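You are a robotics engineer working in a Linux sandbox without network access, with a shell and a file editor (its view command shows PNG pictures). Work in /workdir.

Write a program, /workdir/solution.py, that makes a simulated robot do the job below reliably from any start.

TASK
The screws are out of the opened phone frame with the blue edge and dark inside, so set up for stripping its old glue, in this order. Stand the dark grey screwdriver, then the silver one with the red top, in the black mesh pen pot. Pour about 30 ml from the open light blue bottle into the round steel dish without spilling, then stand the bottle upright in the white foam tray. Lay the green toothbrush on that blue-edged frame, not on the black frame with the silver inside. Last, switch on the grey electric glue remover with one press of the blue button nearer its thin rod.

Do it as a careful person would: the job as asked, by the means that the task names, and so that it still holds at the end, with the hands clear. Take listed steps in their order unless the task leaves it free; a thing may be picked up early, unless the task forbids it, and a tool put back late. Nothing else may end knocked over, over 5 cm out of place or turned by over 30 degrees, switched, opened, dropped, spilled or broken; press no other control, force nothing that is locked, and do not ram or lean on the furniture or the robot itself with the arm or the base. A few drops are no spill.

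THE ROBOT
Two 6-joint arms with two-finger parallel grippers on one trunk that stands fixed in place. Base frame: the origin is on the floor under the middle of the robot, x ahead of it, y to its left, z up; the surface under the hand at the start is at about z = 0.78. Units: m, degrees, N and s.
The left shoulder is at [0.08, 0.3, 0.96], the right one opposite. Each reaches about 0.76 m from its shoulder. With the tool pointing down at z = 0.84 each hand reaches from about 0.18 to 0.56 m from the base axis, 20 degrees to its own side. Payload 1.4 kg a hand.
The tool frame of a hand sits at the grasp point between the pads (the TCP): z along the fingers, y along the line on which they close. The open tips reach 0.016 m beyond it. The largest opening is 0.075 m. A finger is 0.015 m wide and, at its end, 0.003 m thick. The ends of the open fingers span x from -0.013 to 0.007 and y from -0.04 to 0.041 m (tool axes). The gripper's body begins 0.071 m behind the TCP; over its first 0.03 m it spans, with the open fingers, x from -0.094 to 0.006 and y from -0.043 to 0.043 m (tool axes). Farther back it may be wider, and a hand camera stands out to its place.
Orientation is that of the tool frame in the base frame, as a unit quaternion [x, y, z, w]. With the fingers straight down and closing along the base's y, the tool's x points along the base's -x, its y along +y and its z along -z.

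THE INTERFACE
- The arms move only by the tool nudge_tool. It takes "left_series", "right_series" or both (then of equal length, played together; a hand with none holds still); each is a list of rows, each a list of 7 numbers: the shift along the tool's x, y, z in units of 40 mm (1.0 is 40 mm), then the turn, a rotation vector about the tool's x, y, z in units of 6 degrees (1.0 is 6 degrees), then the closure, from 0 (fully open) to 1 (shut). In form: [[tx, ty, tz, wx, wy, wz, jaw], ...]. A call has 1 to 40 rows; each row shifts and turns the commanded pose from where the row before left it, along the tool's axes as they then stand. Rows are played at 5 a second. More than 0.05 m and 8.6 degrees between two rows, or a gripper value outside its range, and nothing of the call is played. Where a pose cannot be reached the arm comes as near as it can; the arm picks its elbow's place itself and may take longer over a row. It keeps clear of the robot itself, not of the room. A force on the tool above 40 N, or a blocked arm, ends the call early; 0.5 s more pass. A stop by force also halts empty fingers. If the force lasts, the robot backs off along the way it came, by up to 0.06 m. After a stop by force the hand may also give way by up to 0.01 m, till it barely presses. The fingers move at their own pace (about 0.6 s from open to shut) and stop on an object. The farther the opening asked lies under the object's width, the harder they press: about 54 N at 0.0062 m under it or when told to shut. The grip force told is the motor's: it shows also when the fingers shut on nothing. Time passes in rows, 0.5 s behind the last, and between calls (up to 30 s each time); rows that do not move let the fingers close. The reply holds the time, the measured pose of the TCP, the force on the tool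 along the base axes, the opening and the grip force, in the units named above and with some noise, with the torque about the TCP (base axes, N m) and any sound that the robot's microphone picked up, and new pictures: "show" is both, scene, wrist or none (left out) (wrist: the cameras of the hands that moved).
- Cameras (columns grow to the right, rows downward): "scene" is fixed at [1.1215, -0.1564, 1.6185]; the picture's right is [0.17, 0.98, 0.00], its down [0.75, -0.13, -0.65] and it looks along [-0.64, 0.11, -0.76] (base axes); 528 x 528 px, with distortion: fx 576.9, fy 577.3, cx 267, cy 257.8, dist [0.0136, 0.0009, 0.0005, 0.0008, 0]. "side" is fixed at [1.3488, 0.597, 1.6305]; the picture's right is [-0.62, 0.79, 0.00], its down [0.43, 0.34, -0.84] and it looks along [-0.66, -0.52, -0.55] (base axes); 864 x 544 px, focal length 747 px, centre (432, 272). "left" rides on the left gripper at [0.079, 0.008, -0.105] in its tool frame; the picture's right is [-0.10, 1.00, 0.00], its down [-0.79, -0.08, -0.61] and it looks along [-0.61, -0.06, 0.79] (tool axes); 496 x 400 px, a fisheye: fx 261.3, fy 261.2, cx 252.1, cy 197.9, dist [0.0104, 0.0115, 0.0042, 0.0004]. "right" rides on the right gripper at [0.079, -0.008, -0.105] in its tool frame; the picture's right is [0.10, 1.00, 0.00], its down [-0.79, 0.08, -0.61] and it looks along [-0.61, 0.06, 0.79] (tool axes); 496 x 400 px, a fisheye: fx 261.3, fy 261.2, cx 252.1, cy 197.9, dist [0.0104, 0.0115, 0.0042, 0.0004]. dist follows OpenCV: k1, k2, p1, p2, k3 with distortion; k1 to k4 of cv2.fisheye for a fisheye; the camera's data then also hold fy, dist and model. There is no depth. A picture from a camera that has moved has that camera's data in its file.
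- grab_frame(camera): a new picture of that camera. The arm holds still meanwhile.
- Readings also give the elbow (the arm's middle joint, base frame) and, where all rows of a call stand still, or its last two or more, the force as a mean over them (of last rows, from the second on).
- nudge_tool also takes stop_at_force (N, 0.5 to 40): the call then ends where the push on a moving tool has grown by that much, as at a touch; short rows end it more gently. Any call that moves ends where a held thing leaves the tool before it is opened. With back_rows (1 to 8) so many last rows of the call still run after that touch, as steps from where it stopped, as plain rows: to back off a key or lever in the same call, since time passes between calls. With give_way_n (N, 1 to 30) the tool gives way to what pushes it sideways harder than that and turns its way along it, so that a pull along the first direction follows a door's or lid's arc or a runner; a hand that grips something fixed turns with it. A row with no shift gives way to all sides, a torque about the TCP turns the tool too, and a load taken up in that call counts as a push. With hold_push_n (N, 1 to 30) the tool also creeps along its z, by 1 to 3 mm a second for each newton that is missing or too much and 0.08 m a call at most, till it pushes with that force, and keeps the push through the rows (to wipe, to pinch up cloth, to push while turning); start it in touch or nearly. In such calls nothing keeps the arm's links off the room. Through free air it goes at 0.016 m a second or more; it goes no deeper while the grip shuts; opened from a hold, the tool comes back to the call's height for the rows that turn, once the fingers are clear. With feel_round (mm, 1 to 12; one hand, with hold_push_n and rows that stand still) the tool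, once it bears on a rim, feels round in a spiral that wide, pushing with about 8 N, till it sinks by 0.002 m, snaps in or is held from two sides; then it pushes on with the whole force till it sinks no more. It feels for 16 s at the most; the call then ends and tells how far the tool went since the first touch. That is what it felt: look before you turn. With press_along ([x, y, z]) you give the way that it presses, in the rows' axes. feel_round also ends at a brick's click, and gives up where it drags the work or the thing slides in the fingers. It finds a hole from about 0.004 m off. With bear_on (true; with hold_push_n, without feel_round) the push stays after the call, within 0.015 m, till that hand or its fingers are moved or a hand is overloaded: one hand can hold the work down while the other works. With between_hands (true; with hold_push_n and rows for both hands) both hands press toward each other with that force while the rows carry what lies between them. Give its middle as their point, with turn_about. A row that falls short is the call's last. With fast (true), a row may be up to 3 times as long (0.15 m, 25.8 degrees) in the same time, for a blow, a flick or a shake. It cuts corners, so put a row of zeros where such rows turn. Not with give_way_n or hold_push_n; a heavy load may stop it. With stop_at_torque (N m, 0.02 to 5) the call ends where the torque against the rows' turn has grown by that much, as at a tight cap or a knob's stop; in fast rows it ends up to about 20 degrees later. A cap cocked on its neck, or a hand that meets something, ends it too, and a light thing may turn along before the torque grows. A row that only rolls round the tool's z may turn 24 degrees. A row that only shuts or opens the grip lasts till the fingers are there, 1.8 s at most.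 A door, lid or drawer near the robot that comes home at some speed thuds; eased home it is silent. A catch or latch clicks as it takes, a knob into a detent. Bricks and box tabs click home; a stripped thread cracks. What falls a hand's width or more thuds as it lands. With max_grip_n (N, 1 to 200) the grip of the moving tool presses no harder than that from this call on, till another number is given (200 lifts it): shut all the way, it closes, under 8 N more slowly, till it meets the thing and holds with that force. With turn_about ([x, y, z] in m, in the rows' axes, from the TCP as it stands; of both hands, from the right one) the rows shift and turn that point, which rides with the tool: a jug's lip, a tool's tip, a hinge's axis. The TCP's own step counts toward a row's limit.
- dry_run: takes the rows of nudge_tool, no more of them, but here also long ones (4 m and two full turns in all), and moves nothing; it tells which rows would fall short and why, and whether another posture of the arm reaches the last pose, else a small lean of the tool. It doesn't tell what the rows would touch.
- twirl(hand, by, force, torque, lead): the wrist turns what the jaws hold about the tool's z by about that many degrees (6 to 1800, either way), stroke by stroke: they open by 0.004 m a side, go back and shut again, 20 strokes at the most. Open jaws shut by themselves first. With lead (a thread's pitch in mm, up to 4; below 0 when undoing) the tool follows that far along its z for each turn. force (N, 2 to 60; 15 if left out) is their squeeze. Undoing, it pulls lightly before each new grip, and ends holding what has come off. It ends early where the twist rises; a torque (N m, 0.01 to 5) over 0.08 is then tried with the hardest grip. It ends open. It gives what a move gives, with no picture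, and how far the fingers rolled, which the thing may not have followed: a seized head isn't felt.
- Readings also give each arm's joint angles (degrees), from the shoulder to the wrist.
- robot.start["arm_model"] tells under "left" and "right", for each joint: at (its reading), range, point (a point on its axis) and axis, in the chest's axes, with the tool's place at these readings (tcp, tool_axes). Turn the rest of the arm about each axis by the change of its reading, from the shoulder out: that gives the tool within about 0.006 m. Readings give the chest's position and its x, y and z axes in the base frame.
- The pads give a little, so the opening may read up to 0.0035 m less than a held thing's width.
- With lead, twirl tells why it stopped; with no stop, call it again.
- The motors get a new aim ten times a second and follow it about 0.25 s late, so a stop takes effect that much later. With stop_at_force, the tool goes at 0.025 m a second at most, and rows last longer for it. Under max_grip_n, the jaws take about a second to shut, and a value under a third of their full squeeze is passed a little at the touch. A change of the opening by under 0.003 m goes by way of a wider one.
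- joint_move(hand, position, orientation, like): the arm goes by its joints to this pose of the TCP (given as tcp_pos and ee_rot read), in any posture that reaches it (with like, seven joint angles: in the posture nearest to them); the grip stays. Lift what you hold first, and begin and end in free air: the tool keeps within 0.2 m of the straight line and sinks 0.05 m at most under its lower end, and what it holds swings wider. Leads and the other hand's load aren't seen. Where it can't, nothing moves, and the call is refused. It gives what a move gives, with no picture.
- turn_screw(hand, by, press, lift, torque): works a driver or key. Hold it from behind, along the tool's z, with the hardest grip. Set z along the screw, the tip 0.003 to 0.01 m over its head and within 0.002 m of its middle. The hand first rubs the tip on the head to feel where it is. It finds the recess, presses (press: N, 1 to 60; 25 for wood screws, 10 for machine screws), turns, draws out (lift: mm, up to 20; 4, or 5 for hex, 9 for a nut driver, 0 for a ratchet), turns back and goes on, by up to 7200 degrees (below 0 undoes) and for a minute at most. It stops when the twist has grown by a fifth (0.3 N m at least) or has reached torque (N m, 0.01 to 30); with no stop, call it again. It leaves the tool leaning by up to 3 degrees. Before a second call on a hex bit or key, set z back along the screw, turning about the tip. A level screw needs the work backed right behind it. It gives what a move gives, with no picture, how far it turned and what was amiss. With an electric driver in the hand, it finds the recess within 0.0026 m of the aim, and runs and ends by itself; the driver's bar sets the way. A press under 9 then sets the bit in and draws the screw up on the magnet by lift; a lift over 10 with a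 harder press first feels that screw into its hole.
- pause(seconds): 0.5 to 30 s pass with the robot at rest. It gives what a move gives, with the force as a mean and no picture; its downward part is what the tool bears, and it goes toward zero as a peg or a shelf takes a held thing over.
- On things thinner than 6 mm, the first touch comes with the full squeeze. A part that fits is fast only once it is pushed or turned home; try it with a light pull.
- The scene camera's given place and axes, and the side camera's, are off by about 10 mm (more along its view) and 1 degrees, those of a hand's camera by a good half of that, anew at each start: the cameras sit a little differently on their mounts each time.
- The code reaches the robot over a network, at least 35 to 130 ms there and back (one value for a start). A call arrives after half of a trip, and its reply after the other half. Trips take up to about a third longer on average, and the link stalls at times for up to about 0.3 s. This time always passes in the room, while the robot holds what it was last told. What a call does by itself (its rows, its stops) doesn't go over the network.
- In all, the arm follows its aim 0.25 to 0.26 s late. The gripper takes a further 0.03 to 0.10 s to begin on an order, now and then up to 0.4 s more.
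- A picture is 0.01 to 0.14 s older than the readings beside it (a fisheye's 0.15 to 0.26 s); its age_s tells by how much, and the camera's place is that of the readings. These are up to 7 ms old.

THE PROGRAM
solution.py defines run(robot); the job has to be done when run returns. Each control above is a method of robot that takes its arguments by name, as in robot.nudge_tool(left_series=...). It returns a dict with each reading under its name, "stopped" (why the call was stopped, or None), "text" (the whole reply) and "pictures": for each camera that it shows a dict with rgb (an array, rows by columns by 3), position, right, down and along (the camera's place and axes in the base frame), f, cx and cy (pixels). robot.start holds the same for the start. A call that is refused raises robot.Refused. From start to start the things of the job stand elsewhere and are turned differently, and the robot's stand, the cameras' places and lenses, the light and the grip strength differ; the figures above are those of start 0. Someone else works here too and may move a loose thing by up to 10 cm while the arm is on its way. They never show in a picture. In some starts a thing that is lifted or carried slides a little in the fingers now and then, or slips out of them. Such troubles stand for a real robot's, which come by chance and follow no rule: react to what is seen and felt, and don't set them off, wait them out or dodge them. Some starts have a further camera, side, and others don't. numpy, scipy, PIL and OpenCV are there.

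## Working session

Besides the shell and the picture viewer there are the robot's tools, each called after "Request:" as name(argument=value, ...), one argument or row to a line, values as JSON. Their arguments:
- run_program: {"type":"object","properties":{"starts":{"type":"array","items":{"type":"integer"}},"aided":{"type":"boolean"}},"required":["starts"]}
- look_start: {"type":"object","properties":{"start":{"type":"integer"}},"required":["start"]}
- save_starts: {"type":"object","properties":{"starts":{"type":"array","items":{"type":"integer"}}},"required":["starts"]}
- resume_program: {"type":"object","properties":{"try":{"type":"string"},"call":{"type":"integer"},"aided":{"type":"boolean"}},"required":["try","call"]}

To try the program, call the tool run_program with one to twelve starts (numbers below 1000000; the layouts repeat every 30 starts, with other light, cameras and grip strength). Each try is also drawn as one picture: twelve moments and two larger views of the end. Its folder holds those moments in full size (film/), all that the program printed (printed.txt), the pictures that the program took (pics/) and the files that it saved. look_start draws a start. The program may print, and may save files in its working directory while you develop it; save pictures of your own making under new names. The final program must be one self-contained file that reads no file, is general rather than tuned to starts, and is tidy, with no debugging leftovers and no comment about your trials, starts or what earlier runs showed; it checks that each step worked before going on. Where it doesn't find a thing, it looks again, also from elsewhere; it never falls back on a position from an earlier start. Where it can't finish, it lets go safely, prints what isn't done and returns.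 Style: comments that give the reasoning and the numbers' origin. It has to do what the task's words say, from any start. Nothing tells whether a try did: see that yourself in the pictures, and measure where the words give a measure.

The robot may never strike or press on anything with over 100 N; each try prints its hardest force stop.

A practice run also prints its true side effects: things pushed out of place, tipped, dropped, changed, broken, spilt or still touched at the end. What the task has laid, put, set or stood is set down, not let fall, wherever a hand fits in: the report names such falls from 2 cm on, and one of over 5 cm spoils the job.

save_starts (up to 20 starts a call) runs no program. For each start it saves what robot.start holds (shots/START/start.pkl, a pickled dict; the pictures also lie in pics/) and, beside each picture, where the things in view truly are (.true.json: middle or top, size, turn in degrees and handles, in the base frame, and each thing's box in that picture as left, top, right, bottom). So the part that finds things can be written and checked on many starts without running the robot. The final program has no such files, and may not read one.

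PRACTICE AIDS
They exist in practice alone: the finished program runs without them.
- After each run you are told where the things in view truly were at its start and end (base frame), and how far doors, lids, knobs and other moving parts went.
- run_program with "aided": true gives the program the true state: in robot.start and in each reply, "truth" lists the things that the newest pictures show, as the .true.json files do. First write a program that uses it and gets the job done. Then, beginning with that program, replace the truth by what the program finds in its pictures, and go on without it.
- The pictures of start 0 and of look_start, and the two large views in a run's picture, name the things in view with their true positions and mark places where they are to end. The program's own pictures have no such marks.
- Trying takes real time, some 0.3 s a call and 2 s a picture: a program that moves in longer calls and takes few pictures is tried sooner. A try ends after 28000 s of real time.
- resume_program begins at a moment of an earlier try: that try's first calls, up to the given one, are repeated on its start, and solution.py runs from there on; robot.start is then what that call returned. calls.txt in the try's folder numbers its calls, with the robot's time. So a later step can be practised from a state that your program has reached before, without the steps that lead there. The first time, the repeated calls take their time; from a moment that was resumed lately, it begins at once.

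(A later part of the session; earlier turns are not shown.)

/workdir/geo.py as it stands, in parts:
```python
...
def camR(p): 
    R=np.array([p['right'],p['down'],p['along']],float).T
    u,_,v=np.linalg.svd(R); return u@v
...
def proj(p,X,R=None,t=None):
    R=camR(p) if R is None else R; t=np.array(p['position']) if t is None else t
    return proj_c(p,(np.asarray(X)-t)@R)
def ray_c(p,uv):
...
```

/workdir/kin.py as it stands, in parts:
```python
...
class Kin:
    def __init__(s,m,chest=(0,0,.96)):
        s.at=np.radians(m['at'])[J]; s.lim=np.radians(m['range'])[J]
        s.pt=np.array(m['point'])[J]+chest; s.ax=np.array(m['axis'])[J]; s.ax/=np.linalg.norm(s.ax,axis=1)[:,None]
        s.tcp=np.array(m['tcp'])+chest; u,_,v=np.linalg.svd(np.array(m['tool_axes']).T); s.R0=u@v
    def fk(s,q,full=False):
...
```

Request:
run_program(
  starts=[0],
)

```text
start 0: the program ran to its end; ended at 36 s after 40 calls; force stops 0; side effects: none; picture: runs/005_start0/film.png
truly, at the start (base frame, m): grey precision screwdriver middle [0.395, 0.164, 0.787], turned 125.0 degrees; pen pot middle [0.47, 0.026, 0.829], turned 82.0 degrees; silver precision screwdriver middle [0.486, 0.262, 0.786], turned -148.0 degrees; alcohol bottle middle [0.619, -0.291, 0.841], turned -57.0 degrees; steel screw dish middle [0.64, -0.17, 0.792], turned -90.0 degrees; foam screen tray top [0.72, -0.32, 0.784], turned -90.0 degrees; cleaning toothbrush middle [0.528, 0.168, 0.786], turned -56.0 degrees; blue phone frame middle [0.448, -0.13, 0.786], turned -123.0 degrees; glue remover power button middle [0.454, -0.221, 0.807], slid to -0.0 (shut 0.0, open 0.002); glue remover speed button middle [0.413, -0.223, 0.807], slid to -0.0 (shut 0.0, open 0.002); electric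 glue remover middle [0.421, -0.223, 0.794], turned 3.0 degrees; black phone frame middle [0.433, -0.394, 0.784], turned -90.0 degrees; screen glue tube middle [0.517, 0.316, 0.79], turned -138.0 degrees; phone middle [0.445, 0.41, 0.784], turned -82.0 degrees; peeled screen film middle [0.511, -0.313, 0.78], its own corners [[0.436, -0.267, 0.78], [0.428, -0.333, 0.78], [0.588, -0.365, 0.78], [0.591, -0.293, 0.781]], 100% lying open; silver screwdriver swivel top middle [0.544, 0.297, 0.789], turned to -0.0 degrees (shut 0.0, open 360.0)
truly, at the end (base frame, m): grey precision screwdriver middle [0.395, 0.164, 0.787], turned 125.0 degrees; pen pot middle [0.47, 0.026, 0.829], turned 82.0 degrees; silver precision screwdriver middle [0.486, 0.262, 0.786], turned -148.0 degrees; alcohol bottle middle [0.619, -0.291, 0.841], turned -57.0 degrees; steel screw dish middle [0.64, -0.17, 0.792], turned -90.0 degrees; foam screen tray top [0.72, -0.32, 0.784], turned -90.0 degrees; cleaning toothbrush middle [0.528, 0.168, 0.786], turned -56.0 degrees; blue phone frame middle [0.448, -0.13, 0.786], turned -123.0 degrees; glue remover power button middle [0.454, -0.221, 0.807], slid to -0.0 (shut 0.0, open 0.002); glue remover speed button middle [0.413, -0.223, 0.807], slid to -0.0 (shut 0.0, open 0.002); work mat middle [0.461, -0.142, 0.781], turned -90.0 degrees; electric glue remover middle [0.421, -0.223, 0.794], turned 3.0 degrees; glue remover rod middle [0.524, -0.217, 0.794], turned to 0.0 degrees (shut 0.0, open 360.0); grey screwdriver swivel top middle [0.429, 0.115, 0.789], turned to -0.0 degrees (shut 0.0, open 360.0); tweezers spring leg middle [0.595, -0.097, 0.785], turned to -0.0 degrees (shut 0.0, open 3.0); steel tweezers middle [0.597, -0.093, 0.781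], turned -119.0 degrees
truly, parts that move: glue remover power button slides from 0 (shut) to 2 (open) mm: -0 at the start, -0 to -0 on the way, -0 at the end; glue remover speed button slides from 0 (shut) to 2 (open) mm: -0 at the start, -0 to -0 on the way, -0 at the end; silver screwdriver swivel top turns from 0 (shut) to 360 (open) degrees: -0 at the start, -0 to -0 on the way, -0 at the end; glue remover rod turns from 0 (shut) to 360 (open) degrees: 0 at the start, 0 to 0 on the way, 0 at the end; contact cleaner spray button slides from 0 (shut) to 2 (open) mm: -0 at the start, -0 to -0 on the way, -0 at the end; grey screwdriver swivel top turns from 0 (shut) to 360 (open) degrees: -0 at the start, -0 to -0 on the way, -0 at the end; tweezers spring leg turns from 0 (shut) to 3 (open) degrees: -0 at the start, -0 to -0 on the way, -0 at the end
```

```bash
cd /workdir; cat > grip.py <<'E'
from geo import *
st,log=pickle.load(open('runs/005_start0/log.pkl','rb'))
def ortho(r,p,ax,off=0):
    R=Rot.from_quat(r['right_ee_rot']).as_matrix();t=np.array(r['right_tcp_pos'])
    a,z=np.meshgrid(np.arange(-.16,.16,.00075),np.arange(-.25,.04,.00075))
    X=np.stack([a,0*a+off,z] if ax==0 else [0*a+off,a,z],-1)@R.T+t
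    uv=proj(p,X).astype(np.float32);im=cv2.remap(p['rgb'],uv[...,0],uv[...,1],cv2.INTER_CUBIC)
    im=(255*np.clip(im/160,0,1)**.6).astype(np.uint8)
    for v in np.arange(-.15,.16,.05):
        for w in np.arange(-.25,.04,.05): cv2.circle(im,(int((v+.16)/.00075),int((w+.25)/.00075)),2,(255,0,0) if abs(v)+abs(w)>1e-6 else (0,255,0),-1)
    return im
A=[ortho(log[2][0],log[2][1],0),ortho(log[6][0],log[6][1],1,-.03),ortho(log[7][0],log[7][1],1,-.03)]
B=[ortho(log[8][0],log[8][2],0),ortho(log[4][0],log[4][2],1,-.03),ortho(log[5][0],log[5][2],1,-.03)]
cv2.imwrite('view/a.png',np.vstack([np.hstack(A),np.hstack(B)])[...,::-1])
E
python3 grip.py
```

```text
(no output)
```

View /workdir/view/a.png

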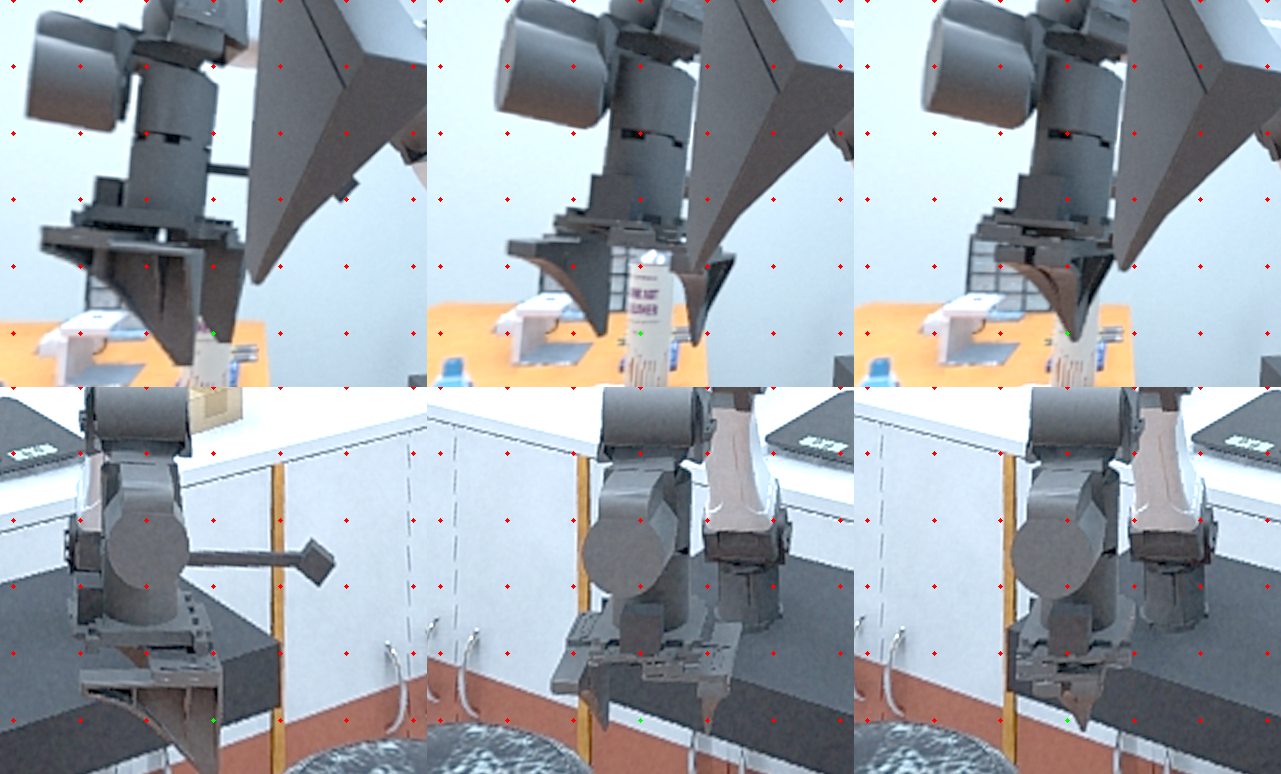

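```bash
mkdir -p /workdir/src; cd /workdir; cat > src/a_geometry.py <<'E'
import itertools

import cv2
import numpy as np
from scipy import ndimage, optimize, sparse
from scipy.sparse.linalg import spsolve
from scipy.spatial.transform import Rotation

BENCH = 0.78        # height of the work surface, from the robot's description
FULL_OPEN = 0.075   # the gripper's largest opening
UP = np.array([0.0, 0.0, 1.0])
SIDES = ("left", "right")


class Setback(Exception):
    """A step did not work out; the message tells why."""


# ---------------------------------------------------------------------------
# Geometry. A pose is a 4 x 4 matrix; most helpers take whole stacks of them.
# ---------------------------------------------------------------------------

def unit(v):
    v = np.asarray(v, float)
    return v / np.linalg.norm(v, axis=-1, keepdims=True)


def skew(v):
    half = np.zeros(v.shape[:-1] + (3, 3))
    half[..., 1, 0], half[..., 0, 2], half[..., 2, 1] = v[..., 2], v[..., 1], v[..., 0]
    return half - half.swapaxes(-1, -2)


def pose(rotation=np.eye(3), position=np.zeros(3)):
    rotation, position = np.asarray(rotation, float), np.asarray(position, float)
    out = np.zeros(np.broadcast_shapes(rotation.shape[:-2], position.shape[:-1]) + (4, 4))
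    out[..., :3, :3], out[..., :3, 3], out[..., 3, 3] = rotation, position, 1
    return out


def shift(x=0.0, y=0.0, z=0.0):
    return pose(position=np.stack(np.broadcast_arrays(x, y, z), -1))


def turn(axis, angle):
    """A turn by `angle` (radians) about the axis "x", "y" or "z", or about a unit vector."""
    k = skew(np.eye(3)["xyz".index(axis)] if isinstance(axis, str) else axis)
    angle = np.asarray(angle, float)[..., None, None]
    return pose(np.eye(3) + np.sin(angle) * k + (1 - np.cos(angle)) * (k @ k))


def twist(six):
    """The pose for a rotation vector followed by a position."""
    return pose(Rotation.from_rotvec(six[:3]).as_matrix(), six[3:])


def rotvec(frame):
    return Rotation.from_matrix(frame[..., :3, :3]).as_rotvec()


def inverse(frame):
    back = frame[..., :3, :3].swapaxes(-1, -2)
    return pose(back, -(back @ frame[..., :3, 3:])[..., 0])


def apply(frame, points):
    return points @ frame[..., :3, :3].swapaxes(-1, -2) + frame[..., None, :3, 3]


def from_axes(axes, position):
    """The pose with these (rounded) x, y and z axes."""
    u, _, v = np.linalg.svd(np.array(axes, float).T)
    return pose(u @ v, position)


def blend(a, b, part):
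    """The pose `part` of the way from a to b, along a straight line and the shortest turn."""
    swing = Rotation.from_rotvec(part * rotvec(inverse(a) @ b)).as_matrix()
    return pose(a[:3, :3] @ swing, a[:3, 3] + part * (b[:3, 3] - a[:3, 3]))


def combinations(*choices):
    """One flat array for each choice; together they list every combination."""
    return [grid.ravel() for grid in np.meshgrid(*choices, indexing="ij")]


DOWN = turn("y", np.pi)   # fingers straight down, closing along y


class Chain:
    """One arm's kinematics in the chest frame, from robot.start["arm_model"]."""

    JOINTS = [0, 1, 3, 4, 5, 6]   # the third of the seven listed joints does not exist on this arm

    def __init__(self, model):
        self.at = np.radians(model["at"])[self.JOINTS]
        self.limits = np.radians(model["range"])[self.JOINTS]
        self.points = np.array(model["point"])[self.JOINTS]
        self.axes = unit(np.array(model["axis"])[self.JOINTS])
        self.home = from_axes(model["tool_axes"], model["tcp"])
        # The closed-form inverse needs the link sizes. They are read off in a square posture:
        # the arm ahead, the upper arm upright and the hand straight down.
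        self.square = np.radians([0, 0, 90, 90, 90, 0])
        points, axes = self.joints(self.square)
        self.tool = self.forward(self.square)
        self.base, self.shoulder = points[0], points[1]
        self.upper, self.fore = points[2] - points[1], points[3] - points[2]
        self.drop = points[3, 2] - points[4, 2]
        self.wrist = apply(inverse(self.tool), np.array([[*points[5, :2], points[4, 2]]]))[0]
        self.signs = np.sign([axes[0, 2], axes[4, 0], axes[5, 2]])

    def links(self, q):
        """How each link is displaced from the model's posture."""
        out, total = [], np.eye(4)
        for j in range(6):
            step = turn(self.axes[j], q[..., j] - self.at[j])
            step[..., :3, 3] = self.points[j] - step[..., :3, :3] @ self.points[j]
            total = total @ step
            out.append(total)
        return np.stack(out, -3)

    def forward(self, q):
        return self.links(q)[..., 5, :, :] @ self.home

    def joints(self, q):
        """A point on each joint's axis, and the axis."""
        links = self.links(q)
        return (apply(links, self.points[:, None])[..., 0, :],
                (links[..., :3, :3] @ self.axes[..., None])[..., 0])

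    def backward(self, tool):
        """Joint angles, elbow up, for a tool pose; NaN where the arm is too short."""
        wrist = apply(tool, self.wrist[None])[..., 0, :] - self.base
        heading = np.arctan2(wrist[..., 1], wrist[..., 0])
        local = turn("z", -heading) @ tool
        pitch = np.arctan2(local[..., 0, 2], local[..., 2, 2]) % (2 * np.pi)
        yaw = np.arcsin(np.clip(local[..., 1, 2], -1, 1))
        rest = turn("x", -yaw) @ turn("y", np.pi - pitch) @ local @ inverse(self.tool)
        roll = np.arctan2(rest[..., 1, 0], rest[..., 0, 0])
        offset = self.shoulder - self.base
        out = np.hypot(wrist[..., 0], wrist[..., 1]) - offset[0] - self.drop * np.sin(pitch)
        high = wrist[..., 2] - offset[2] - self.drop * np.cos(pitch)
        a, b = np.linalg.norm(self.upper), np.linalg.norm(self.fore)
        with np.errstate(invalid="ignore"):
            bend = np.arccos((out ** 2 + high ** 2 - a * a - b * b) / (2 * a * b))
        lean = np.arctan2(out, high) - np.arctan2(b * np.sin(bend), a + b * np.cos(bend))
        shoulder = lean - np.arctan2(self.upper[0], self.upper[2])
        elbow = lean + bend - np.arctan2(self.fore[0], self.fore[2]) - shoulder
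        return self.square + np.stack([heading * self.signs[0], shoulder, elbow,
                                       pitch - np.pi - shoulder - elbow,
                                       yaw * self.signs[1], roll * self.signs[2]], -1)
E
cat > t_kin.py <<'E'
exec(open('src/a_geometry.py').read())
import pickle
np.set_printoptions(suppress=True,precision=4,linewidth=200)
st,log=pickle.load(open('runs/004_start0/log.pkl','rb'))
for model in (st['arm_model'],pickle.load(open('shots/15/start.pkl','rb'))['arm_model']):
  for s in SIDES:
    c=Chain(model[s]);E=[];F=[]
    for side,r in log:
        if side!=s: continue
        T=inverse(from_axes(r['chest axes'],r['chest position']))@pose(Rotation.from_quat(r[s+'_ee_rot']).as_matrix(),r[s+'_tcp_pos'])
        q=c.backward(T);E.append(np.degrees(q)-np.array(r[s+'_joint angles'])[c.JOINTS]);F.append((c.forward(q)-T)[:3,3])
    print(s,np.abs(E).max(0),np.abs(F).max(0),c.wrist,c.drop,c.upper,c.fore,c.base,c.shoulder)
from geo import ray_c,camR
r=log[0][1];p=r['pictures']['left'];T=pose(Rotation.from_quat(r['left_ee_rot']).as_matrix(),r['left_tcp_pos'])
C=inverse(T)@pose(camR(p),p['position'])@np.eye(4); C[:3,3]+=[.0053,-.0039,-.0022]
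for name,pts in (('shut',[(260,177),(256,182),(264,182),(243,215),(278,213),(222,253),(305,250),(200,288),(330,280),(197,308),(338,308)]),('open',[(191,182),(329,171),(105,300),(437,298),(147,305),(378,297)])):
    for x in (0.003,0.006):
        d=ray_c(p,np.array(pts,float))@C[:3,:3].T
        print(name,x,((C[:3,3]+d*((x-C[0,3])/d[:,:1]))[:,1:]*1e3).round(0).tolist())
E
python3 t_kin.py
```

```text
left [0.0726 0.1562 0.306  0.2393 0.1652 0.0813] [0. 0. 0.] [-0.044  -0.     -0.1663] 0.07400790851352929 [0.    0.    0.264] [ 0.245  -0.0001  0.0599] [ 0.06    0.3    -0.0409] [0.08 0.3  0.  ]
right [0.088  0.2043 0.5004 0.2641 0.1357 0.1364] [0. 0. 0.] [-0.044  -0.     -0.1664] 0.07396209352583238 [-0.      0.0001  0.2639] [ 0.245 -0.     0.06 ] [ 0.06   -0.3    -0.0409] [ 0.08 -0.3   0.  ]
left [1.4613 3.1231 5.7004 3.0816 0.6052 1.4095] [0.001  0.0007 0.0032] [-0.0439  0.0003 -0.1661] 0.07407773780470961 [ 0.0008 -0.0026  0.264 ] [ 0.2452 -0.0005  0.0592] [ 0.0623  0.292  -0.0382] [0.0824 0.2915 0.0027]
right [1.8088 1.5831 4.214  2.9022 0.9    1.7607] [0.0009 0.0015 0.0028] [-0.0439  0.0003 -0.1662] 0.07412854958288556 [ 0.0008 -0.0026  0.264 ] [ 0.2452 -0.0005  0.0593] [ 0.0623 -0.308  -0.044 ] [ 0.0824 -0.3084 -0.0032]
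shut 0.003 [[-0.0, 18.0], [-2.0, 13.0], [2.0, 12.0], [-9.0, -14.0], [8.0, -14.0], [-17.0, -37.0], [17.0, -38.0], [-24.0, -54.0], [24.0, -54.0], [-24.0, -63.0], [25.0, -66.0]]
shut 0.006 [[-0.0, 13.0], [-2.0, 9.0], [2.0, 8.0], [-9.0, -17.0], [8.0, -18.0], [-16.0, -40.0], [16.0, -41.0], [-23.0, -56.0], [24.0, -56.0], [-23.0, -65.0], [24.0, -68.0]]
open 0.003 [[-41.0, 19.0], [40.0, 19.0], [-65.0, -62.0], [64.0, -70.0], [-45.0, -62.0], [40.0, -64.0]]
open 0.006 [[-40.0, 14.0], [39.0, 14.0], [-62.0, -63.0], [61.0, -71.0], [-43.0, -64.0], [39.0, -66.0]]
```

```bash
cd /workdir; python3 - <<'E'
s=open('src/a_geometry.py').read()
s=s.replace('''"""One arm's kinematics in the chest frame, from robot.start["arm_model"]."""''','''"""One arm's kinematics in the base frame, from the robot's own arm model."""''')
s=s.replace('''    def __init__(self, model):
''','''    def __init__(self, start, side):
        model = start["arm_model"][side]
        chest = from_axes(start["chest axes"], start["chest position"])
''')
s=s.replace('''np.array(model["point"])[self.JOINTS]''','''apply(chest, np.array(model["point"])[self.JOINTS])''')
s=s.replace('''unit(np.array(model["axis"])[self.JOINTS])''','''unit(np.array(model["axis"])[self.JOINTS]) @ chest[:3, :3].T''')
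s=s.replace('''self.home = from_axes''','''self.home = chest @ from_axes''')
s+='''

# ---------------------------------------------------------------------------
# The hand's shape, in the tool frame
# ---------------------------------------------------------------------------

TIP = 0.016   # how far the fingertips reach beyond the TCP
# A finger is a triangular plate with its straight edge on the camera's side. Sections of it,
# measured in the hand cameras' pictures: z, the x of its slanted edge, its thickness.
FINGER = np.array([[TIP, -0.004, 0.003], [0.004, -0.012, 0.004], [-0.016, -0.026, 0.009],
                   [-0.039, -0.048, 0.017], [-0.052, -0.066, 0.024], [-0.060, -0.094, 0.025]])
FINGER_EDGE = 0.006


def finger_points(opening, sign, count=12):
    """Points on the four long edges of one finger and down the middle of its back."""
    z = np.linspace(TIP, FINGER[-1, 0], count)
    slant, thick = (np.interp(-z, -FINGER[:, 0], FINGER[:, k]) for k in (1, 2))
    edge = np.full(count, FINGER_EDGE)
    lines = [(edge, 0 * z), (slant, 0 * z), (edge, thick), (slant, thick / 2), ((edge + slant) / 2, thick)]
    return np.vstack([np.c_[x, sign * (opening / 2 + y), z] for x, y in lines])
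'''
open('src/a_geometry.py','w').write(s)
E
cat > src/b_survey.py <<'E'


# ---------------------------------------------------------------------------
# Pictures, and the self-calibration that makes all cameras and both arms agree
# ---------------------------------------------------------------------------

class View:
    """One picture with its lens and its pose. The survey keeps `frame` corrected."""

    def __init__(self, camera, picture, tool=None, opening=0.0):
        self.camera, self.lens, self.rgb = camera, picture, picture["rgb"]
        self.told = from_axes([picture[k] for k in ("right", "down", "along")], picture["position"])
        self.frame = self.told
        self.told_tool = self.tool = tool     # the hand's pose, for a hand camera
        self.wobble = np.zeros(6)             # what the arm's error model leaves unexplained
        self.usable = self._usable(opening)
        self.smooth = cv2.GaussianBlur(self.rgb.astype(np.float32), (0, 0), 0.6)

    @property
    def eye(self):
        return self.frame[:3, 3]

    def pixels(self, points):
        """Where these points of the base frame lie in the picture."""
        x, y, z = np.moveaxis((points - self.eye) @ self.frame[:3, :3], -1, 0)
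        k = self.lens.get("dist", np.zeros(5))
        if self.lens.get("model") == "fisheye":
            r = np.hypot(x, y) + 1e-9
            angle = np.arctan2(r, z)
            scale = angle * np.polyval([*k[3::-1], 1], angle ** 2) / r
            u, v = x * scale, y * scale
        else:
            x, y = x / np.maximum(z, 0.01), y / np.maximum(z, 0.01)
            r2 = x * x + y * y
            scale = np.polyval([k[4], k[1], k[0], 1], r2)
            u = x * scale + 2 * k[2] * x * y + k[3] * (r2 + 2 * x * x)
            v = y * scale + 2 * k[3] * x * y + k[2] * (r2 + 2 * y * y)
        return np.stack([self.lens["f"] * u + self.lens["cx"],
                         self.lens.get("fy", self.lens["f"]) * v + self.lens["cy"]], -1)

    def sample(self, image, points):
        """The values of a picture-sized array at these points; zero outside the picture."""
        where = self.pixels(points).astype(np.float32)
        where = where.reshape(-1, where.shape[-2], 2)
        values = np.concatenate([cv2.remap(image, where[i:i + 30000], None, cv2.INTER_LINEAR)
                                 for i in range(0, len(where), 30000)])   # OpenCV's size limit
        return values.reshape(points.shape[:-1] + image.shape[2:])

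    def _usable(self, opening):
        """1 where the picture shows the room, 0 on its own hand and in the fisheye's dark corners."""
        height, width = self.rgb.shape[:2]
        usable = np.ones((height, width), np.float32)
        if self.tool is not None:
            parts = [finger_points(opening, sign) for sign in (-1, 1)]
            outlines = [self.pixels(apply(self.tool, part)) for part in parts]
            base = np.vstack(outlines)[:, 1].max() - 0.12 * height   # the body fills the rest below
            for outline in outlines:
                cv2.fillConvexPoly(usable, cv2.convexHull(outline.astype(np.int32)), 0)
            usable[int(base):] = 0
            rows, columns = np.indices(usable.shape)
            usable[np.hypot(columns - width / 2, rows - height / 2) > 0.57 * width] = 0
            # The camera sits up to some 8 mm off its nominal place, which is about 18 px on the fingers.
            usable = cv2.erode(usable, cv2.getStructuringElement(cv2.MORPH_ELLIPSE, (37, 37)))
        return usable


def plan_grid(xs, ys, z):
    return np.stack(np.broadcast_arrays(xs[:, None], ys[None, :], z), -1)


class Survey:
    """Bundle adjustment of all pictures, with the arms' errors among the unknowns.

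    The arms are read 2 to 6 degrees off, but nearly all of that is one fixed offset in each joint.
    Small patches on the bench are matched from picture to picture, and the joint offsets and all
    cameras' mounts are solved for. That brings hands and cameras to agree within 1 to 2 mm.
    """

    # Expected size of each unknown (radians, m), from the robot's description.
    JOINT, HAND_MOUNT, FIXED_MOUNT = [0.05] * 6, [0.008] * 3 + [0.004] * 3, [0.02] * 3 + [0.012] * 3
    WOBBLE = [0.0025] * 3 + [0.0007] * 3   # play and sag, which the offsets do not explain
    HALF = 10                              # a patch has 2 * HALF + 1 cells a side

    def __init__(self, chains):
        self.chains = chains
        self.offsets = {side: np.zeros(6) for side in SIDES}
        self.mounts = {camera: np.zeros(6) for camera in (*SIDES, "scene", "side")}
        self.views = []
        self.marks = np.zeros((0, 3))   # the patches' places
        self.sources = []               # for each: the view that it is cut from, and its ray there
        self.bare = []                  # for each: whether it is a speck on the bare bench
        self.sightings = {}             # (view number, mark number) -> ray in the camera's frame

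    def correct(self, side, told):
        """The true pose of a tool that is read at `told`."""
        chain = self.chains[side]
        q = chain.backward(told)
        if np.isnan(q).any():
            return told
        return chain.forward(q + self.offsets[side]) @ inverse(chain.forward(q)) @ told

    def place(self, view):
        """Set a view's pose from the present calibration."""
        if view.tool is None:
            view.frame = view.told.copy()
        else:
            view.tool = self.correct(view.camera, view.told_tool)
            view.frame = view.tool @ inverse(view.told_tool) @ view.told
        view.frame = view.frame @ twist(self.mounts[view.camera] + view.wobble)
        return view

    def add(self, view):
        """Tie a new picture to the earlier ones and improve the calibration with it."""
        tied = {v for v, _ in self.sightings}
        known = sum(v.camera == view.camera for i, v in enumerate(self.views) if i in tied)
        self.views.append(self.place(view))
        new, old = len(self.views) - 1, len(self.marks)
        if old:
            if known < 4:   # 6 degrees at 0.5 m and a slant are some 8 cm on the bench
                self._match(new, range(old), cell=0.002, reach=40)
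                self._solve([30, 15, 8, 4, 2, 2])
            self._match(new, range(old), cell=0.0013, reach=9)
            self._solve([4, 2, 1])
        self._spawn(new)
        for other in range(new):
            self._match(other, range(old, len(self.marks)), cell=0.0013, reach=7)
        if old:
            self._solve([2, 1, 1])
        return view

    def _patches(self, view, centres, cell, half):
        """Top views round these points; the rectifying makes far-apart viewpoints comparable."""
        steps = cell * np.arange(-half, half + 1)
        patches = view.sample(view.smooth, centres[:, None, None] + plan_grid(steps, steps, 0))
        return [cv2.GaussianBlur(patch, (0, 0), 0.0014 / cell) for patch in patches]

    @staticmethod
    def _sees(view, points, margin):
        """Whether a square round each point is in plain view, and not too far off or slanted."""
        square = points[:, None] + margin * plan_grid(np.arange(-1, 2), np.arange(-1, 2), 0).reshape(-1, 3)
        line = view.eye - points
        steep = line[:, 2] > 0.42 * np.linalg.norm(line, axis=1)
        return steep & (view.sample(view.usable, square).min(1) > 0.5)

    def _match(self, number, marks, cell, reach):
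        view, marks = self.views[number], np.array(marks, int)
        if len(marks):
            marks = marks[self._sees(view, self.marks[marks], 0.012)]
        for m in marks:
            source, ray = self.sources[m]
            self.sightings.pop((number, m), None)
            line = source.frame[:3, :3] @ ray
            centre = source.eye + line * (self.marks[m, 2] - source.eye[2]) / line[2]
            patch = self._patches(source, centre[None], cell, self.HALF)[0]
            window = self._patches(view, self.marks[m][None], cell, self.HALF + reach)[0]
            # Dividing by the patches' own colour takes out the cameras' different colour casts.
            score = cv2.matchTemplate(window / (window.mean((0, 1)) + 10),
                                      patch / (window.mean((0, 1)) + 10), cv2.TM_CCOEFF_NORMED)
            i, j = np.unravel_index(score.argmax(), score.shape)
            if score[i, j] < 0.8 or min(i, j) == 0 or max(i, j) == 2 * reach:
                continue
            fine = [(a - c) / (2 * (a + c - 2 * b) - 1e-9)
                    for a, b, c in (score[i - 1:i + 2, j], score[i, j - 1:j + 2])]
            found = self.marks[m] + cell * np.array([i + fine[0] - reach, j + fine[1] - reach, 0])
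            self.sightings[number, m] = unit((found - view.eye) @ view.frame[:3, :3])

    def _spawn(self, number):
        """Make new marks from the corners in this view that no mark accounts for yet."""
        view, cell = self.views[number], 0.002
        xs, ys = np.arange(0.05, 0.9, cell), np.arange(-0.85, 0.85, cell)
        grid = plan_grid(xs, ys, BENCH + 0.004)
        top = cv2.GaussianBlur(view.sample(view.smooth, grid), (0, 0), 0.8)
        bench = view.sample(view.bench, grid)
        free = self._sees(view, grid[::2, ::2].reshape(-1, 3), 0.016).reshape(grid[::2, ::2].shape[:2])
        free = cv2.resize(free.astype(np.uint8), bench.shape[::-1], interpolation=cv2.INTER_NEAREST)
        free &= cv2.blur(bench, (61, 61)) > 0.15   # on the bench, not on the floor beside it
        for v, m in self.sightings:
            if v == number:
                x, y, _ = self.marks[m]
                cv2.circle(free, (int((y - ys[0]) / cell), int((x - xs[0]) / cell)), 8, 0, -1)
        corners = cv2.goodFeaturesToTrack(top.mean(2), 150 if number == 0 else 50, 0.01, 8,
                                          mask=free, blockSize=5)
        for j, i in ([] if corners is None else corners[:, 0].astype(int)):
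            ray = unit((grid[i, j] - view.eye) @ view.frame[:3, :3])
            self.sightings[number, len(self.marks)] = ray
            self.marks = np.vstack([self.marks, grid[i, j]])
            self.sources.append((view, ray))
            self.bare.append(bench[max(i - 6, 0):i + 7, max(j - 6, 0):j + 7].mean() > 0.85)

    def _unknowns(self):
        """All calibration vectors, each with its expected size."""
        return ([(self.offsets[side], self.JOINT) for side in SIDES]
                + [(mount, self.HAND_MOUNT if camera in SIDES else self.FIXED_MOUNT)
                   for camera, mount in self.mounts.items()]
                + [(view.wobble, self.WOBBLE if view.camera in SIDES else [1e-6] * 6) for view in self.views])

    def _view_slopes(self):
        """How each view turns and shifts, in the base frame, with each unknown."""
        slopes = sparse.lil_matrix((6 * len(self.views), 6 * len(self._unknowns())))
        for i, view in enumerate(self.views):
            rows, own = slice(6 * i, 6 * i + 6), np.kron(np.eye(2), view.frame[:3, :3])
            blocks = {2 + list(self.mounts).index(view.camera): own, 2 + len(self.mounts) + i: own}
            if view.camera in SIDES:
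                chain = self.chains[view.camera]
                points, axes = chain.joints(np.nan_to_num(chain.backward(view.tool)))
                blocks[SIDES.index(view.camera)] = np.c_[axes, np.cross(axes, view.eye - points)].T
            for k, block in blocks.items():
                slopes[rows, 6 * k:6 * k + 6] = block
        return slopes.tocsr()

    def _solve(self, tolerances):
        """Gauss-Newton steps. Each discounts the sightings that miss by more than its tolerance (px)."""
        vi, mi = np.array(list(self.sightings)).T
        rays = np.array(list(self.sightings.values()))
        across = unit(np.cross(rays, [0, 1, 0]))
        focal = np.array([view.lens["f"] for view in self.views])[vi, None, None]
        across = np.stack([across, np.cross(rays, across)], 1) * focal
        columns = np.c_[6 * vi[:, None] + np.arange(6), 6 * len(self.views) + 3 * mi[:, None] + np.arange(3)]
        where = np.repeat(np.arange(2 * len(vi)), 9), np.repeat(columns, 2, 0).ravel()
        unknowns, bare = self._unknowns(), np.array(self.bare)
        for tolerance in tolerances:
            frames = np.array([view.frame for view in self.views])[vi]
            line = self.marks[mi] - frames[:, :3, 3]
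            far = np.linalg.norm(line, axis=1)[:, None]
            slope = across @ frames[:, :3, :3].swapaxes(1, 2) / far[..., None]
            miss = (slope @ line[..., None])[..., 0]
            slope -= miss[..., None] * (line / far ** 2)[:, None]
            weight = 1 / tolerance / (1 + (miss ** 2).sum(1) / tolerance ** 2)
            entries = np.concatenate([slope @ skew(line), -slope, slope], 2) * weight[:, None, None]
            jacobian = sparse.csr_matrix((entries.ravel(), where),
                                         (2 * len(vi), 6 * len(self.views) + self.marks.size))
            jacobian = jacobian @ sparse.block_diag([self._view_slopes(), sparse.eye(self.marks.size)])
            # Specks lie on the bench itself; other marks mostly on flat things, some higher.
            rise = self.marks[:, 2] - BENCH - np.where(bare, 0.0005, 0.006)
            spread = np.hypot(np.where(bare, 0.002, 0.01), 1.5 * rise)
            stiffness = np.r_[np.concatenate([size for _, size in unknowns]),
                              np.c_[np.full((len(rise), 2), 0.3), spread].ravel()] ** -2
            away = np.r_[np.concatenate([value for value, _ in unknowns]),
                         np.c_[np.zeros((len(rise), 2)), rise].ravel()]
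            step = -spsolve((jacobian.T @ jacobian + sparse.diags(stiffness)).tocsc(),
                            jacobian.T @ (miss * weight[:, None]).ravel() + stiffness * away)
            for k, (value, _) in enumerate(unknowns):
                value += step[6 * k:6 * k + 6]
            self.marks += step[6 * len(unknowns):].reshape(-1, 3)
            for view in self.views:
                self.place(view)
        self.agreeing = np.bincount(vi[np.linalg.norm(miss, axis=1) < 1.5], minlength=len(self.views))
E
cat > t_col.py <<'E'
exec(open('src/a_geometry.py').read()+open('src/b_survey.py').read())
import pickle
np.set_printoptions(suppress=True,precision=2,linewidth=200)
for s in range(0,40,3):
    d=pickle.load(open(f'shots/{s}/start.pkl','rb'));out=[]
    for c in ('scene','side','left','right'):
        rgb=d['pictures'][c]['rgb'].astype(float);r,g,b=np.moveaxis(rgb,-1,0)
        m=(r>70)&(g>.45*r)&(g<.82*r)&(b<.7*g)
        med=np.median(rgb[m],0);L=np.log((rgb[m]+8)/(med+8))
        out.append(f"{m.mean():.2f} {med.astype(int)} {np.percentile(L[:,0]-L[:,1],[5,95])} {np.percentile(L[:,2]-L[:,1],[5,95])}")
    print(s,' | '.join(out[i] for i in (0,2,3)))
E
python3 t_col.py
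```

```text
0 0.38 [199 132  70] [-0.03  0.04] [-0.08  0.11] | 0.37 [152 103  58] [-0.04  0.03] [-0.11  0.08] | 0.26 [150 103  56] [-0.04  0.03] [-0.09  0.14]
3 0.31 [190 125  65] [-0.04  0.02] [-0.08  0.12] | 0.35 [177 119  69] [-0.04  0.03] [-0.11  0.08] | 0.28 [163 105  55] [-0.05  0.03] [-0.1   0.16]
6 0.35 [189 122  66] [-0.03  0.02] [-0.08  0.11] | 0.38 [166 106  57] [-0.03  0.04] [-0.11  0.09] | 0.27 [162 105  56] [-0.05  0.03] [-0.11  0.14]
9 0.31 [186 127  70] [-0.03  0.03] [-0.1   0.09] | 0.34 [179 112  60] [-0.05  0.03] [-0.11  0.12] | 0.26 [161 109  57] [-0.04  0.03] [-0.07  0.17]
12 0.37 [197 131  69] [-0.03  0.03] [-0.08  0.12] | 0.33 [160 112  63] [-0.04  0.03] [-0.1   0.12] | 0.19 [174 111  57] [-0.1   0.03] [-0.08  0.21]
15 0.21 [206 151  87] [-0.03  0.03] [-0.09  0.13] | 0.05 [97 71 43] [-0.03  0.08] [-0.14  0.08] | 0.16 [194 126  66] [-0.07  0.06] [-0.11  0.19]
18 0.34 [189 126  67] [-0.03  0.03] [-0.08  0.12] | 0.33 [176 117  61] [-0.04  0.03] [-0.08  0.15] | 0.25 [176 113  60] [-0.05  0.03] [-0.08  0.16]
21 0.37 [200 130  69] [-0.02  0.04] [-0.09  0.11] | 0.41 [157 107  58] [-0.03  0.04] [-0.1   0.11] | 0.43 [203 133  68] [-0.03  0.02] [-0.05  0.16]
24 0.30 [185 124  66] [-0.03  0.03] [-0.09  0.12] | 0.33 [148  99  54] [-0.05  0.03] [-0.1   0.12] | 0.24 [165 110  59] [-0.05  0.03] [-0.09  0.15]
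27 0.35 [199 130  67] [-0.02  0.03] [-0.08  0.12] | 0.32 [167 112  63] [-0.04  0.03] [-0.1   0.11] | 0.24 [158 102  53] [-0.05  0.03] [-0.07  0.18]
30 0.31 [201 131  70] [-0.04  0.03] [-0.08  0.13] | 0.36 [164 111  61] [-0.04  0.04] [-0.12  0.09] | 0.26 [166 109  59] [-0.05  0.03] [-0.09  0.14]
33 0.40 [157 109  57] [-0.02  0.03] [-0.07  0.12] | 0.37 [161 109  60] [-0.03  0.04] [-0.11  0.09] | 0.27 [172 112  59] [-0.05  0.03] [-0.09  0.16]
36 0.34 [223 147  76] [-0.03  0.04] [-0.08  0.11] | 0.38 [167 114  63] [-0.03  0.04] [-0.11  0.09] | 0.27 [166 109  58] [-0.05  0.03] [-0.1   0.15]
39 0.40 [172 112  58] [-0.03  0.03] [-0.09  0.11] | 0.33 [158 107  60] [-0.04  0.03] [-0.11  0.09] | 0.25 [139  95  52] [-0.05  0.03] [-0.09  0.14]
```

```bash
cd /workdir; python3 - <<'E'
s=open('src/b_survey.py').read()
s=s.replace('''        self.smooth = cv2.GaussianBlur(self.rgb.astype(np.float32), (0, 0), 0.6)
''','''        # Cameras differ in gain and colour cast, so each picture is balanced on the orange bench.
        smooth = cv2.GaussianBlur(picture["rgb"].astype(np.float32), (0, 0), 0.6)
        red, green, blue = np.moveaxis(smooth, -1, 0)
        warm = (red > 70) & (green > 0.45 * red) & (green < 0.82 * red) & (blue < 0.7 * green)
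        gain = ORANGE / np.median(smooth[warm], 0) if warm.sum() > 500 else 1
        self.smooth = (smooth * gain).astype(np.float32)
        red, green, blue = np.moveaxis(np.log((self.smooth + 4) / (ORANGE + 4)), -1, 0)
        self.bench = ((abs(red - green) < 0.11) & (abs(blue - green) < 0.22)
                      & (green > -1.0)).astype(np.float32) * self.usable
''')
s=s.replace('''self.camera, self.lens, self.rgb = camera, picture, picture["rgb"]''','''self.camera, self.lens = camera, picture''')
s=s.replace('''self.rgb.shape[:2]''','''self.lens["rgb"].shape[:2]''')
s=s.replace('''class View:''','''ORANGE = np.array([190.0, 126.0, 66.0])   # the bench's colour, to which all pictures are balanced


class View:''')
s=s.replace('''            # Dividing by the patches' own colour takes out the cameras' different colour casts.
            score = cv2.matchTemplate(window / (window.mean((0, 1)) + 10),
                                      patch / (window.mean((0, 1)) + 10), cv2.TM_CCOEFF_NORMED)
''','''            score = cv2.matchTemplate(window, patch, cv2.TM_CCOEFF_NORMED)
''')
open('src/b_survey.py','w').write(s)
E
cat > t_sur.py <<'E'
exec(open('src/a_geometry.py').read()+open('src/b_survey.py').read())
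import pickle,sys,time
np.set_printoptions(suppress=True,precision=2,linewidth=200)
st,log=pickle.load(open(sys.argv[1]+'/log.pkl','rb'))
def tool(r,s): return pose(Rotation.from_quat(r[s+'_ee_rot']).as_matrix(),r[s+'_tcp_pos'])
def go(idx):
    S=Survey({s:Chain(st,s) for s in SIDES});t=time.time()
    for c in ('scene','side'): S.add(View(c,st['pictures'][c]))
    for s in SIDES: S.add(View(s,st['pictures'][s],tool(st,s),.075))
    for i in idx:
        s,r=log[i];S.add(View(s,r['pictures'][s],tool(r,s),.075))
    print('t',round(time.time()-t,1),'marks',len(S.marks),'bare',sum(S.bare),'agree',S.agreeing[:18])
    for s in SIDES: print('  ',s,np.degrees(S.offsets[s]),np.degrees(S.mounts[s][:3]),S.mounts[s][3:]*1e3,end='')
    print()
    out=[]
    for s,T in (('left',shift(.5,.25,.79)@DOWN),('left',shift(.45,-.1,.8)@turn('z',-.8)@turn('y',-.4)@DOWN),('right',shift(.45,-.2,.81)@DOWN),('right',shift(.7,-.3,.85)@turn('y',-1)@DOWN)):
        C=S.correct(s,T);out.append(np.r_[np.degrees(rotvec(C@inverse(T))),(C-T)[:3,3]*1e3])
    return np.array(out),S
ref,S=go([i+k for i in range(0,26,2) for k in (0,26)]);print(ref)
for j in (1,9,17):
    o,S=go([j+i+k for i in (0,2,4,6) for k in (0,26)]);print((o-ref).round(1).tolist())
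E
python3 t_sur.py runs/004_start0 > o0.txt 2>&1 & python3 t_sur.py runs/004_start1 > o1.txt 2>&1; wait; cat o0.txt o1.txt
```

```text
t 42.8 marks 1474 bare 109 agree [264 236  89 100 147 185 308 200 206 328 262 160 215 188 230 277 175 181]
   left [-2.09  0.68  0.26  1.3  -0.97  2.09] [-0.31 -0.07  0.03] [-4.42 -0.47 -6.83]   right [ 1.82  0.48 -0.38 -2.2   0.54  0.88] [-0.41  0.36  0.38] [-2.09  0.74 -6.73]
[[-0.73  2.32  4.19 -7.41 12.25 -4.59]
 [ 0.39  2.78  3.67  5.03 17.24 -8.69]
 [-0.01 -2.17  0.93  6.89 14.06 -3.51]
 [ 0.49 -2.1   0.89  6.85 19.61  4.47]]
t 8.1 marks 685 bare 27 agree [192 155  68  75 212 153 184 213 172 146 153 124]
   left [-1.78  0.62 -0.35  1.77 -1.    1.87] [-0.16 -0.03  0.03] [-3.21 -1.64 -3.21]   right [ 1.63 -0.12  0.46 -2.58  0.31  1.19] [-0.16  0.19  0.25] [-1.8   0.4  -6.82]
[[-0.0, -0.2, -0.5, 1.3, -2.3, 2.9], [-0.1, -0.2, -0.5, -1.1, -2.9, 3.3], [0.3, -0.1, -0.5, -1.5, -0.9, 1.0], [0.4, -0.1, -0.2, -1.7, -1.3, 1.7]]
t 8.3 marks 690 bare 27 agree [185 164  64  72 119 201 156 100 170 178  98 147]
   left [-1.19  1.18 -0.28  1.34 -0.65  2.17] [-0.36 -0.15 -0.1 ] [-2.88 -0.51 -6.55]   right [ 1.43 -1.2   1.04 -2.02  0.81  1.32] [-0.44  0.37  0.4 ] [-1.84 -2.26 -2.7 ]
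[[0.3, -0.0, -0.8, 0.7, -6.0, -1.9], [0.2, -0.2, -0.7, -4.7, -6.2, -1.9], [-0.2, -0.1, -0.8, -3.5, -4.2, 6.6], [0.2, -0.1, -0.8, -3.9, -4.9, 7.5]]
t 8.0 marks 679 bare 32 agree [190 173  64  70 155 168 120 149 178 116 143 110]
   left [-1.81  1.34 -0.6   1.5  -0.8   2.16] [-0.26 -0.15 -0.08] [-3.36 -0.15 -6.68]   right [ 1.79  0.42 -0.1  -2.48  0.52  0.99] [-0.29  0.28  0.33] [-2.27  1.29 -6.14]
[[0.2, -0.0, -0.2, 1.7, -1.8, -1.8], [0.1, -0.1, -0.1, -0.5, -2.6, -1.9], [0.0, -0.1, -0.1, -0.2, -0.1, -0.7], [0.1, -0.1, -0.1, -0.4, -0.2, -0.4]]
t 43.3 marks 1472 bare 104 agree [245 259  81  86 133 165 300 191 150 277 255 126 212 163 233 232 164 168]
   left [0.1  0.75 0.19 0.36 0.33 2.14] [-0.43 -0.08 -0.1 ] [-0.34  6.34  4.32]   right [ 1.96  0.88 -0.11  1.26  3.47 -4.83] [-0.18 -0.06 -0.24] [ 1.32  5.16 -0.85]
[[  0.49   1.25   2.04  -4.72  -0.96  -5.89]
 [  0.57   1.26   2.01  -4.35   2.1   -8.31]
 [ -3.8    1.3    6.85  -7.52  -1.95  -4.49]
 [ -5.98   2.08   1.76  -5.26   7.94 -12.16]]
t 7.7 marks 689 bare 29 agree [181 194  63  75 217 143 192 172 190 143 176 110]
   left [-0.43  0.49  0.19  0.32  0.27  1.87] [-0.26 -0.05 -0.05] [-0.96  4.65  4.94]   right [ 2.11  1.46 -0.96  1.35  3.34 -4.83] [-0.11 -0.07 -0.32] [ 3.14  4.67 -1.03]
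[[-0.1, -0.3, 0.3, 1.3, 4.0, 1.8], [-0.2, -0.2, 0.3, 4.3, 3.0, 2.4], [0.2, -0.2, 0.1, 2.6, 2.2, -1.0], [0.1, -0.2, 0.3, 2.6, 2.2, -0.5]]
t 7.9 marks 681 bare 25 agree [187 192  60  75 108 193 157 111 166 152 106 130]
   left [0.33 0.47 0.09 0.51 0.71 2.33] [-0.35 -0.12 -0.2 ] [0.95 4.65 5.34]   right [ 2.27  0.59 -0.29  1.48  3.7  -4.42] [-0.24 -0.02 -0.2 ] [0.8  2.86 0.08]
[[0.4, -0.3, -0.0, 0.6, -0.8, 2.4], [0.0, -0.4, 0.1, -0.4, -1.3, 3.0], [-0.2, -0.3, -0.1, 0.4, 2.0, 2.7], [0.2, -0.3, -0.1, 0.7, 3.2, 3.7]]
t 7.7 marks 661 bare 21 agree [211 195  59  74 155 135  98 137 168  91 128 112]
   left [-0.03  0.4   0.41  0.3   0.62  2.31] [-0.29 -0.09 -0.13] [-0.21  5.41  4.89]   right [ 2.04  1.05 -0.3   1.09  3.16 -5.13] [-0.22 -0.14 -0.33] [ 1.54  5.87 -0.3 ]
[[0.3, -0.2, 0.3, 0.3, 1.7, 1.7], [0.0, -0.3, 0.4, 1.5, 1.3, 2.1], [0.3, -0.1, 0.4, 1.0, 1.5, -0.7], [-0.1, -0.2, 0.5, 1.1, 1.6, 0.0]]
```

```bash
cd /workdir; cat > t_tip.py <<'E'
exec(open('src/a_geometry.py').read()+open('src/b_survey.py').read())
import pickle,sys,time
from geo import ray_c
np.set_printoptions(suppress=True,precision=2,linewidth=200)
def tool(r,s): return pose(Rotation.from_quat(r[s+'_ee_rot']).as_matrix(),r[s+'_tcp_pos'])
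W=[]
M={(0,'left'):[.05,-.32,.09,5.3,-3.9,-2.2],(0,'right'):[-.64,-.37,.16,3.6,-2.9,-4.3],(1,'left'):[.08,-.4,.03,-7.2,-.8,3.7],(1,'right'):[.18,-.16,-.18,-2.8,1.4,.1]}
for k in (0,1):
  st,log=pickle.load(open(f'runs/004_start{k}/log.pkl','rb'))
  for s in SIDES:
    V=[View(s,r['pictures'][s],tool(r,s),.075) for s2,r in log if s2==s][:6]
    mx=np.max([v.smooth[...,0] for v in V],0)
    v=V[0];C=inverse(v.tool)@v.frame
    m=np.array(M[k,s]);C[:3,:3]=Rotation.from_rotvec(np.radians(m[:3])).as_matrix()@C[:3,:3];C[:3,3]+=m[3:]/1e3
    v.frame=C
    for sg in (-1,1):
        u=v.pixels(np.array([.004,sg*.039,.016]));x,y=u.round().astype(int)
        crop=cv2.resize(mx[y-14:y+22,x-14:x+14],None,fx=6,fy=6,interpolation=cv2.INTER_CUBIC)
        c=cv2.cvtColor(np.clip(crop,0,255).astype(np.uint8),cv2.COLOR_GRAY2BGR);cv2.circle(c,(int((u[0]-x+14.5)*6),int((u[1]-y+14.5)*6)),3,(0,0,255),-1);W.append(c)
    W[-1][:,-2:]=255
cv2.imwrite('view/a.png',np.vstack([np.hstack(W),cv2.resize(cv2.cvtColor(np.hstack([np.clip(mx,0,255),v.usable*100+v.smooth[...,0]/2]).astype(np.uint8),cv2.COLOR_GRAY2BGR),(1344,540))]))
E
python3 t_tip.py
```

```text
(no output)
```

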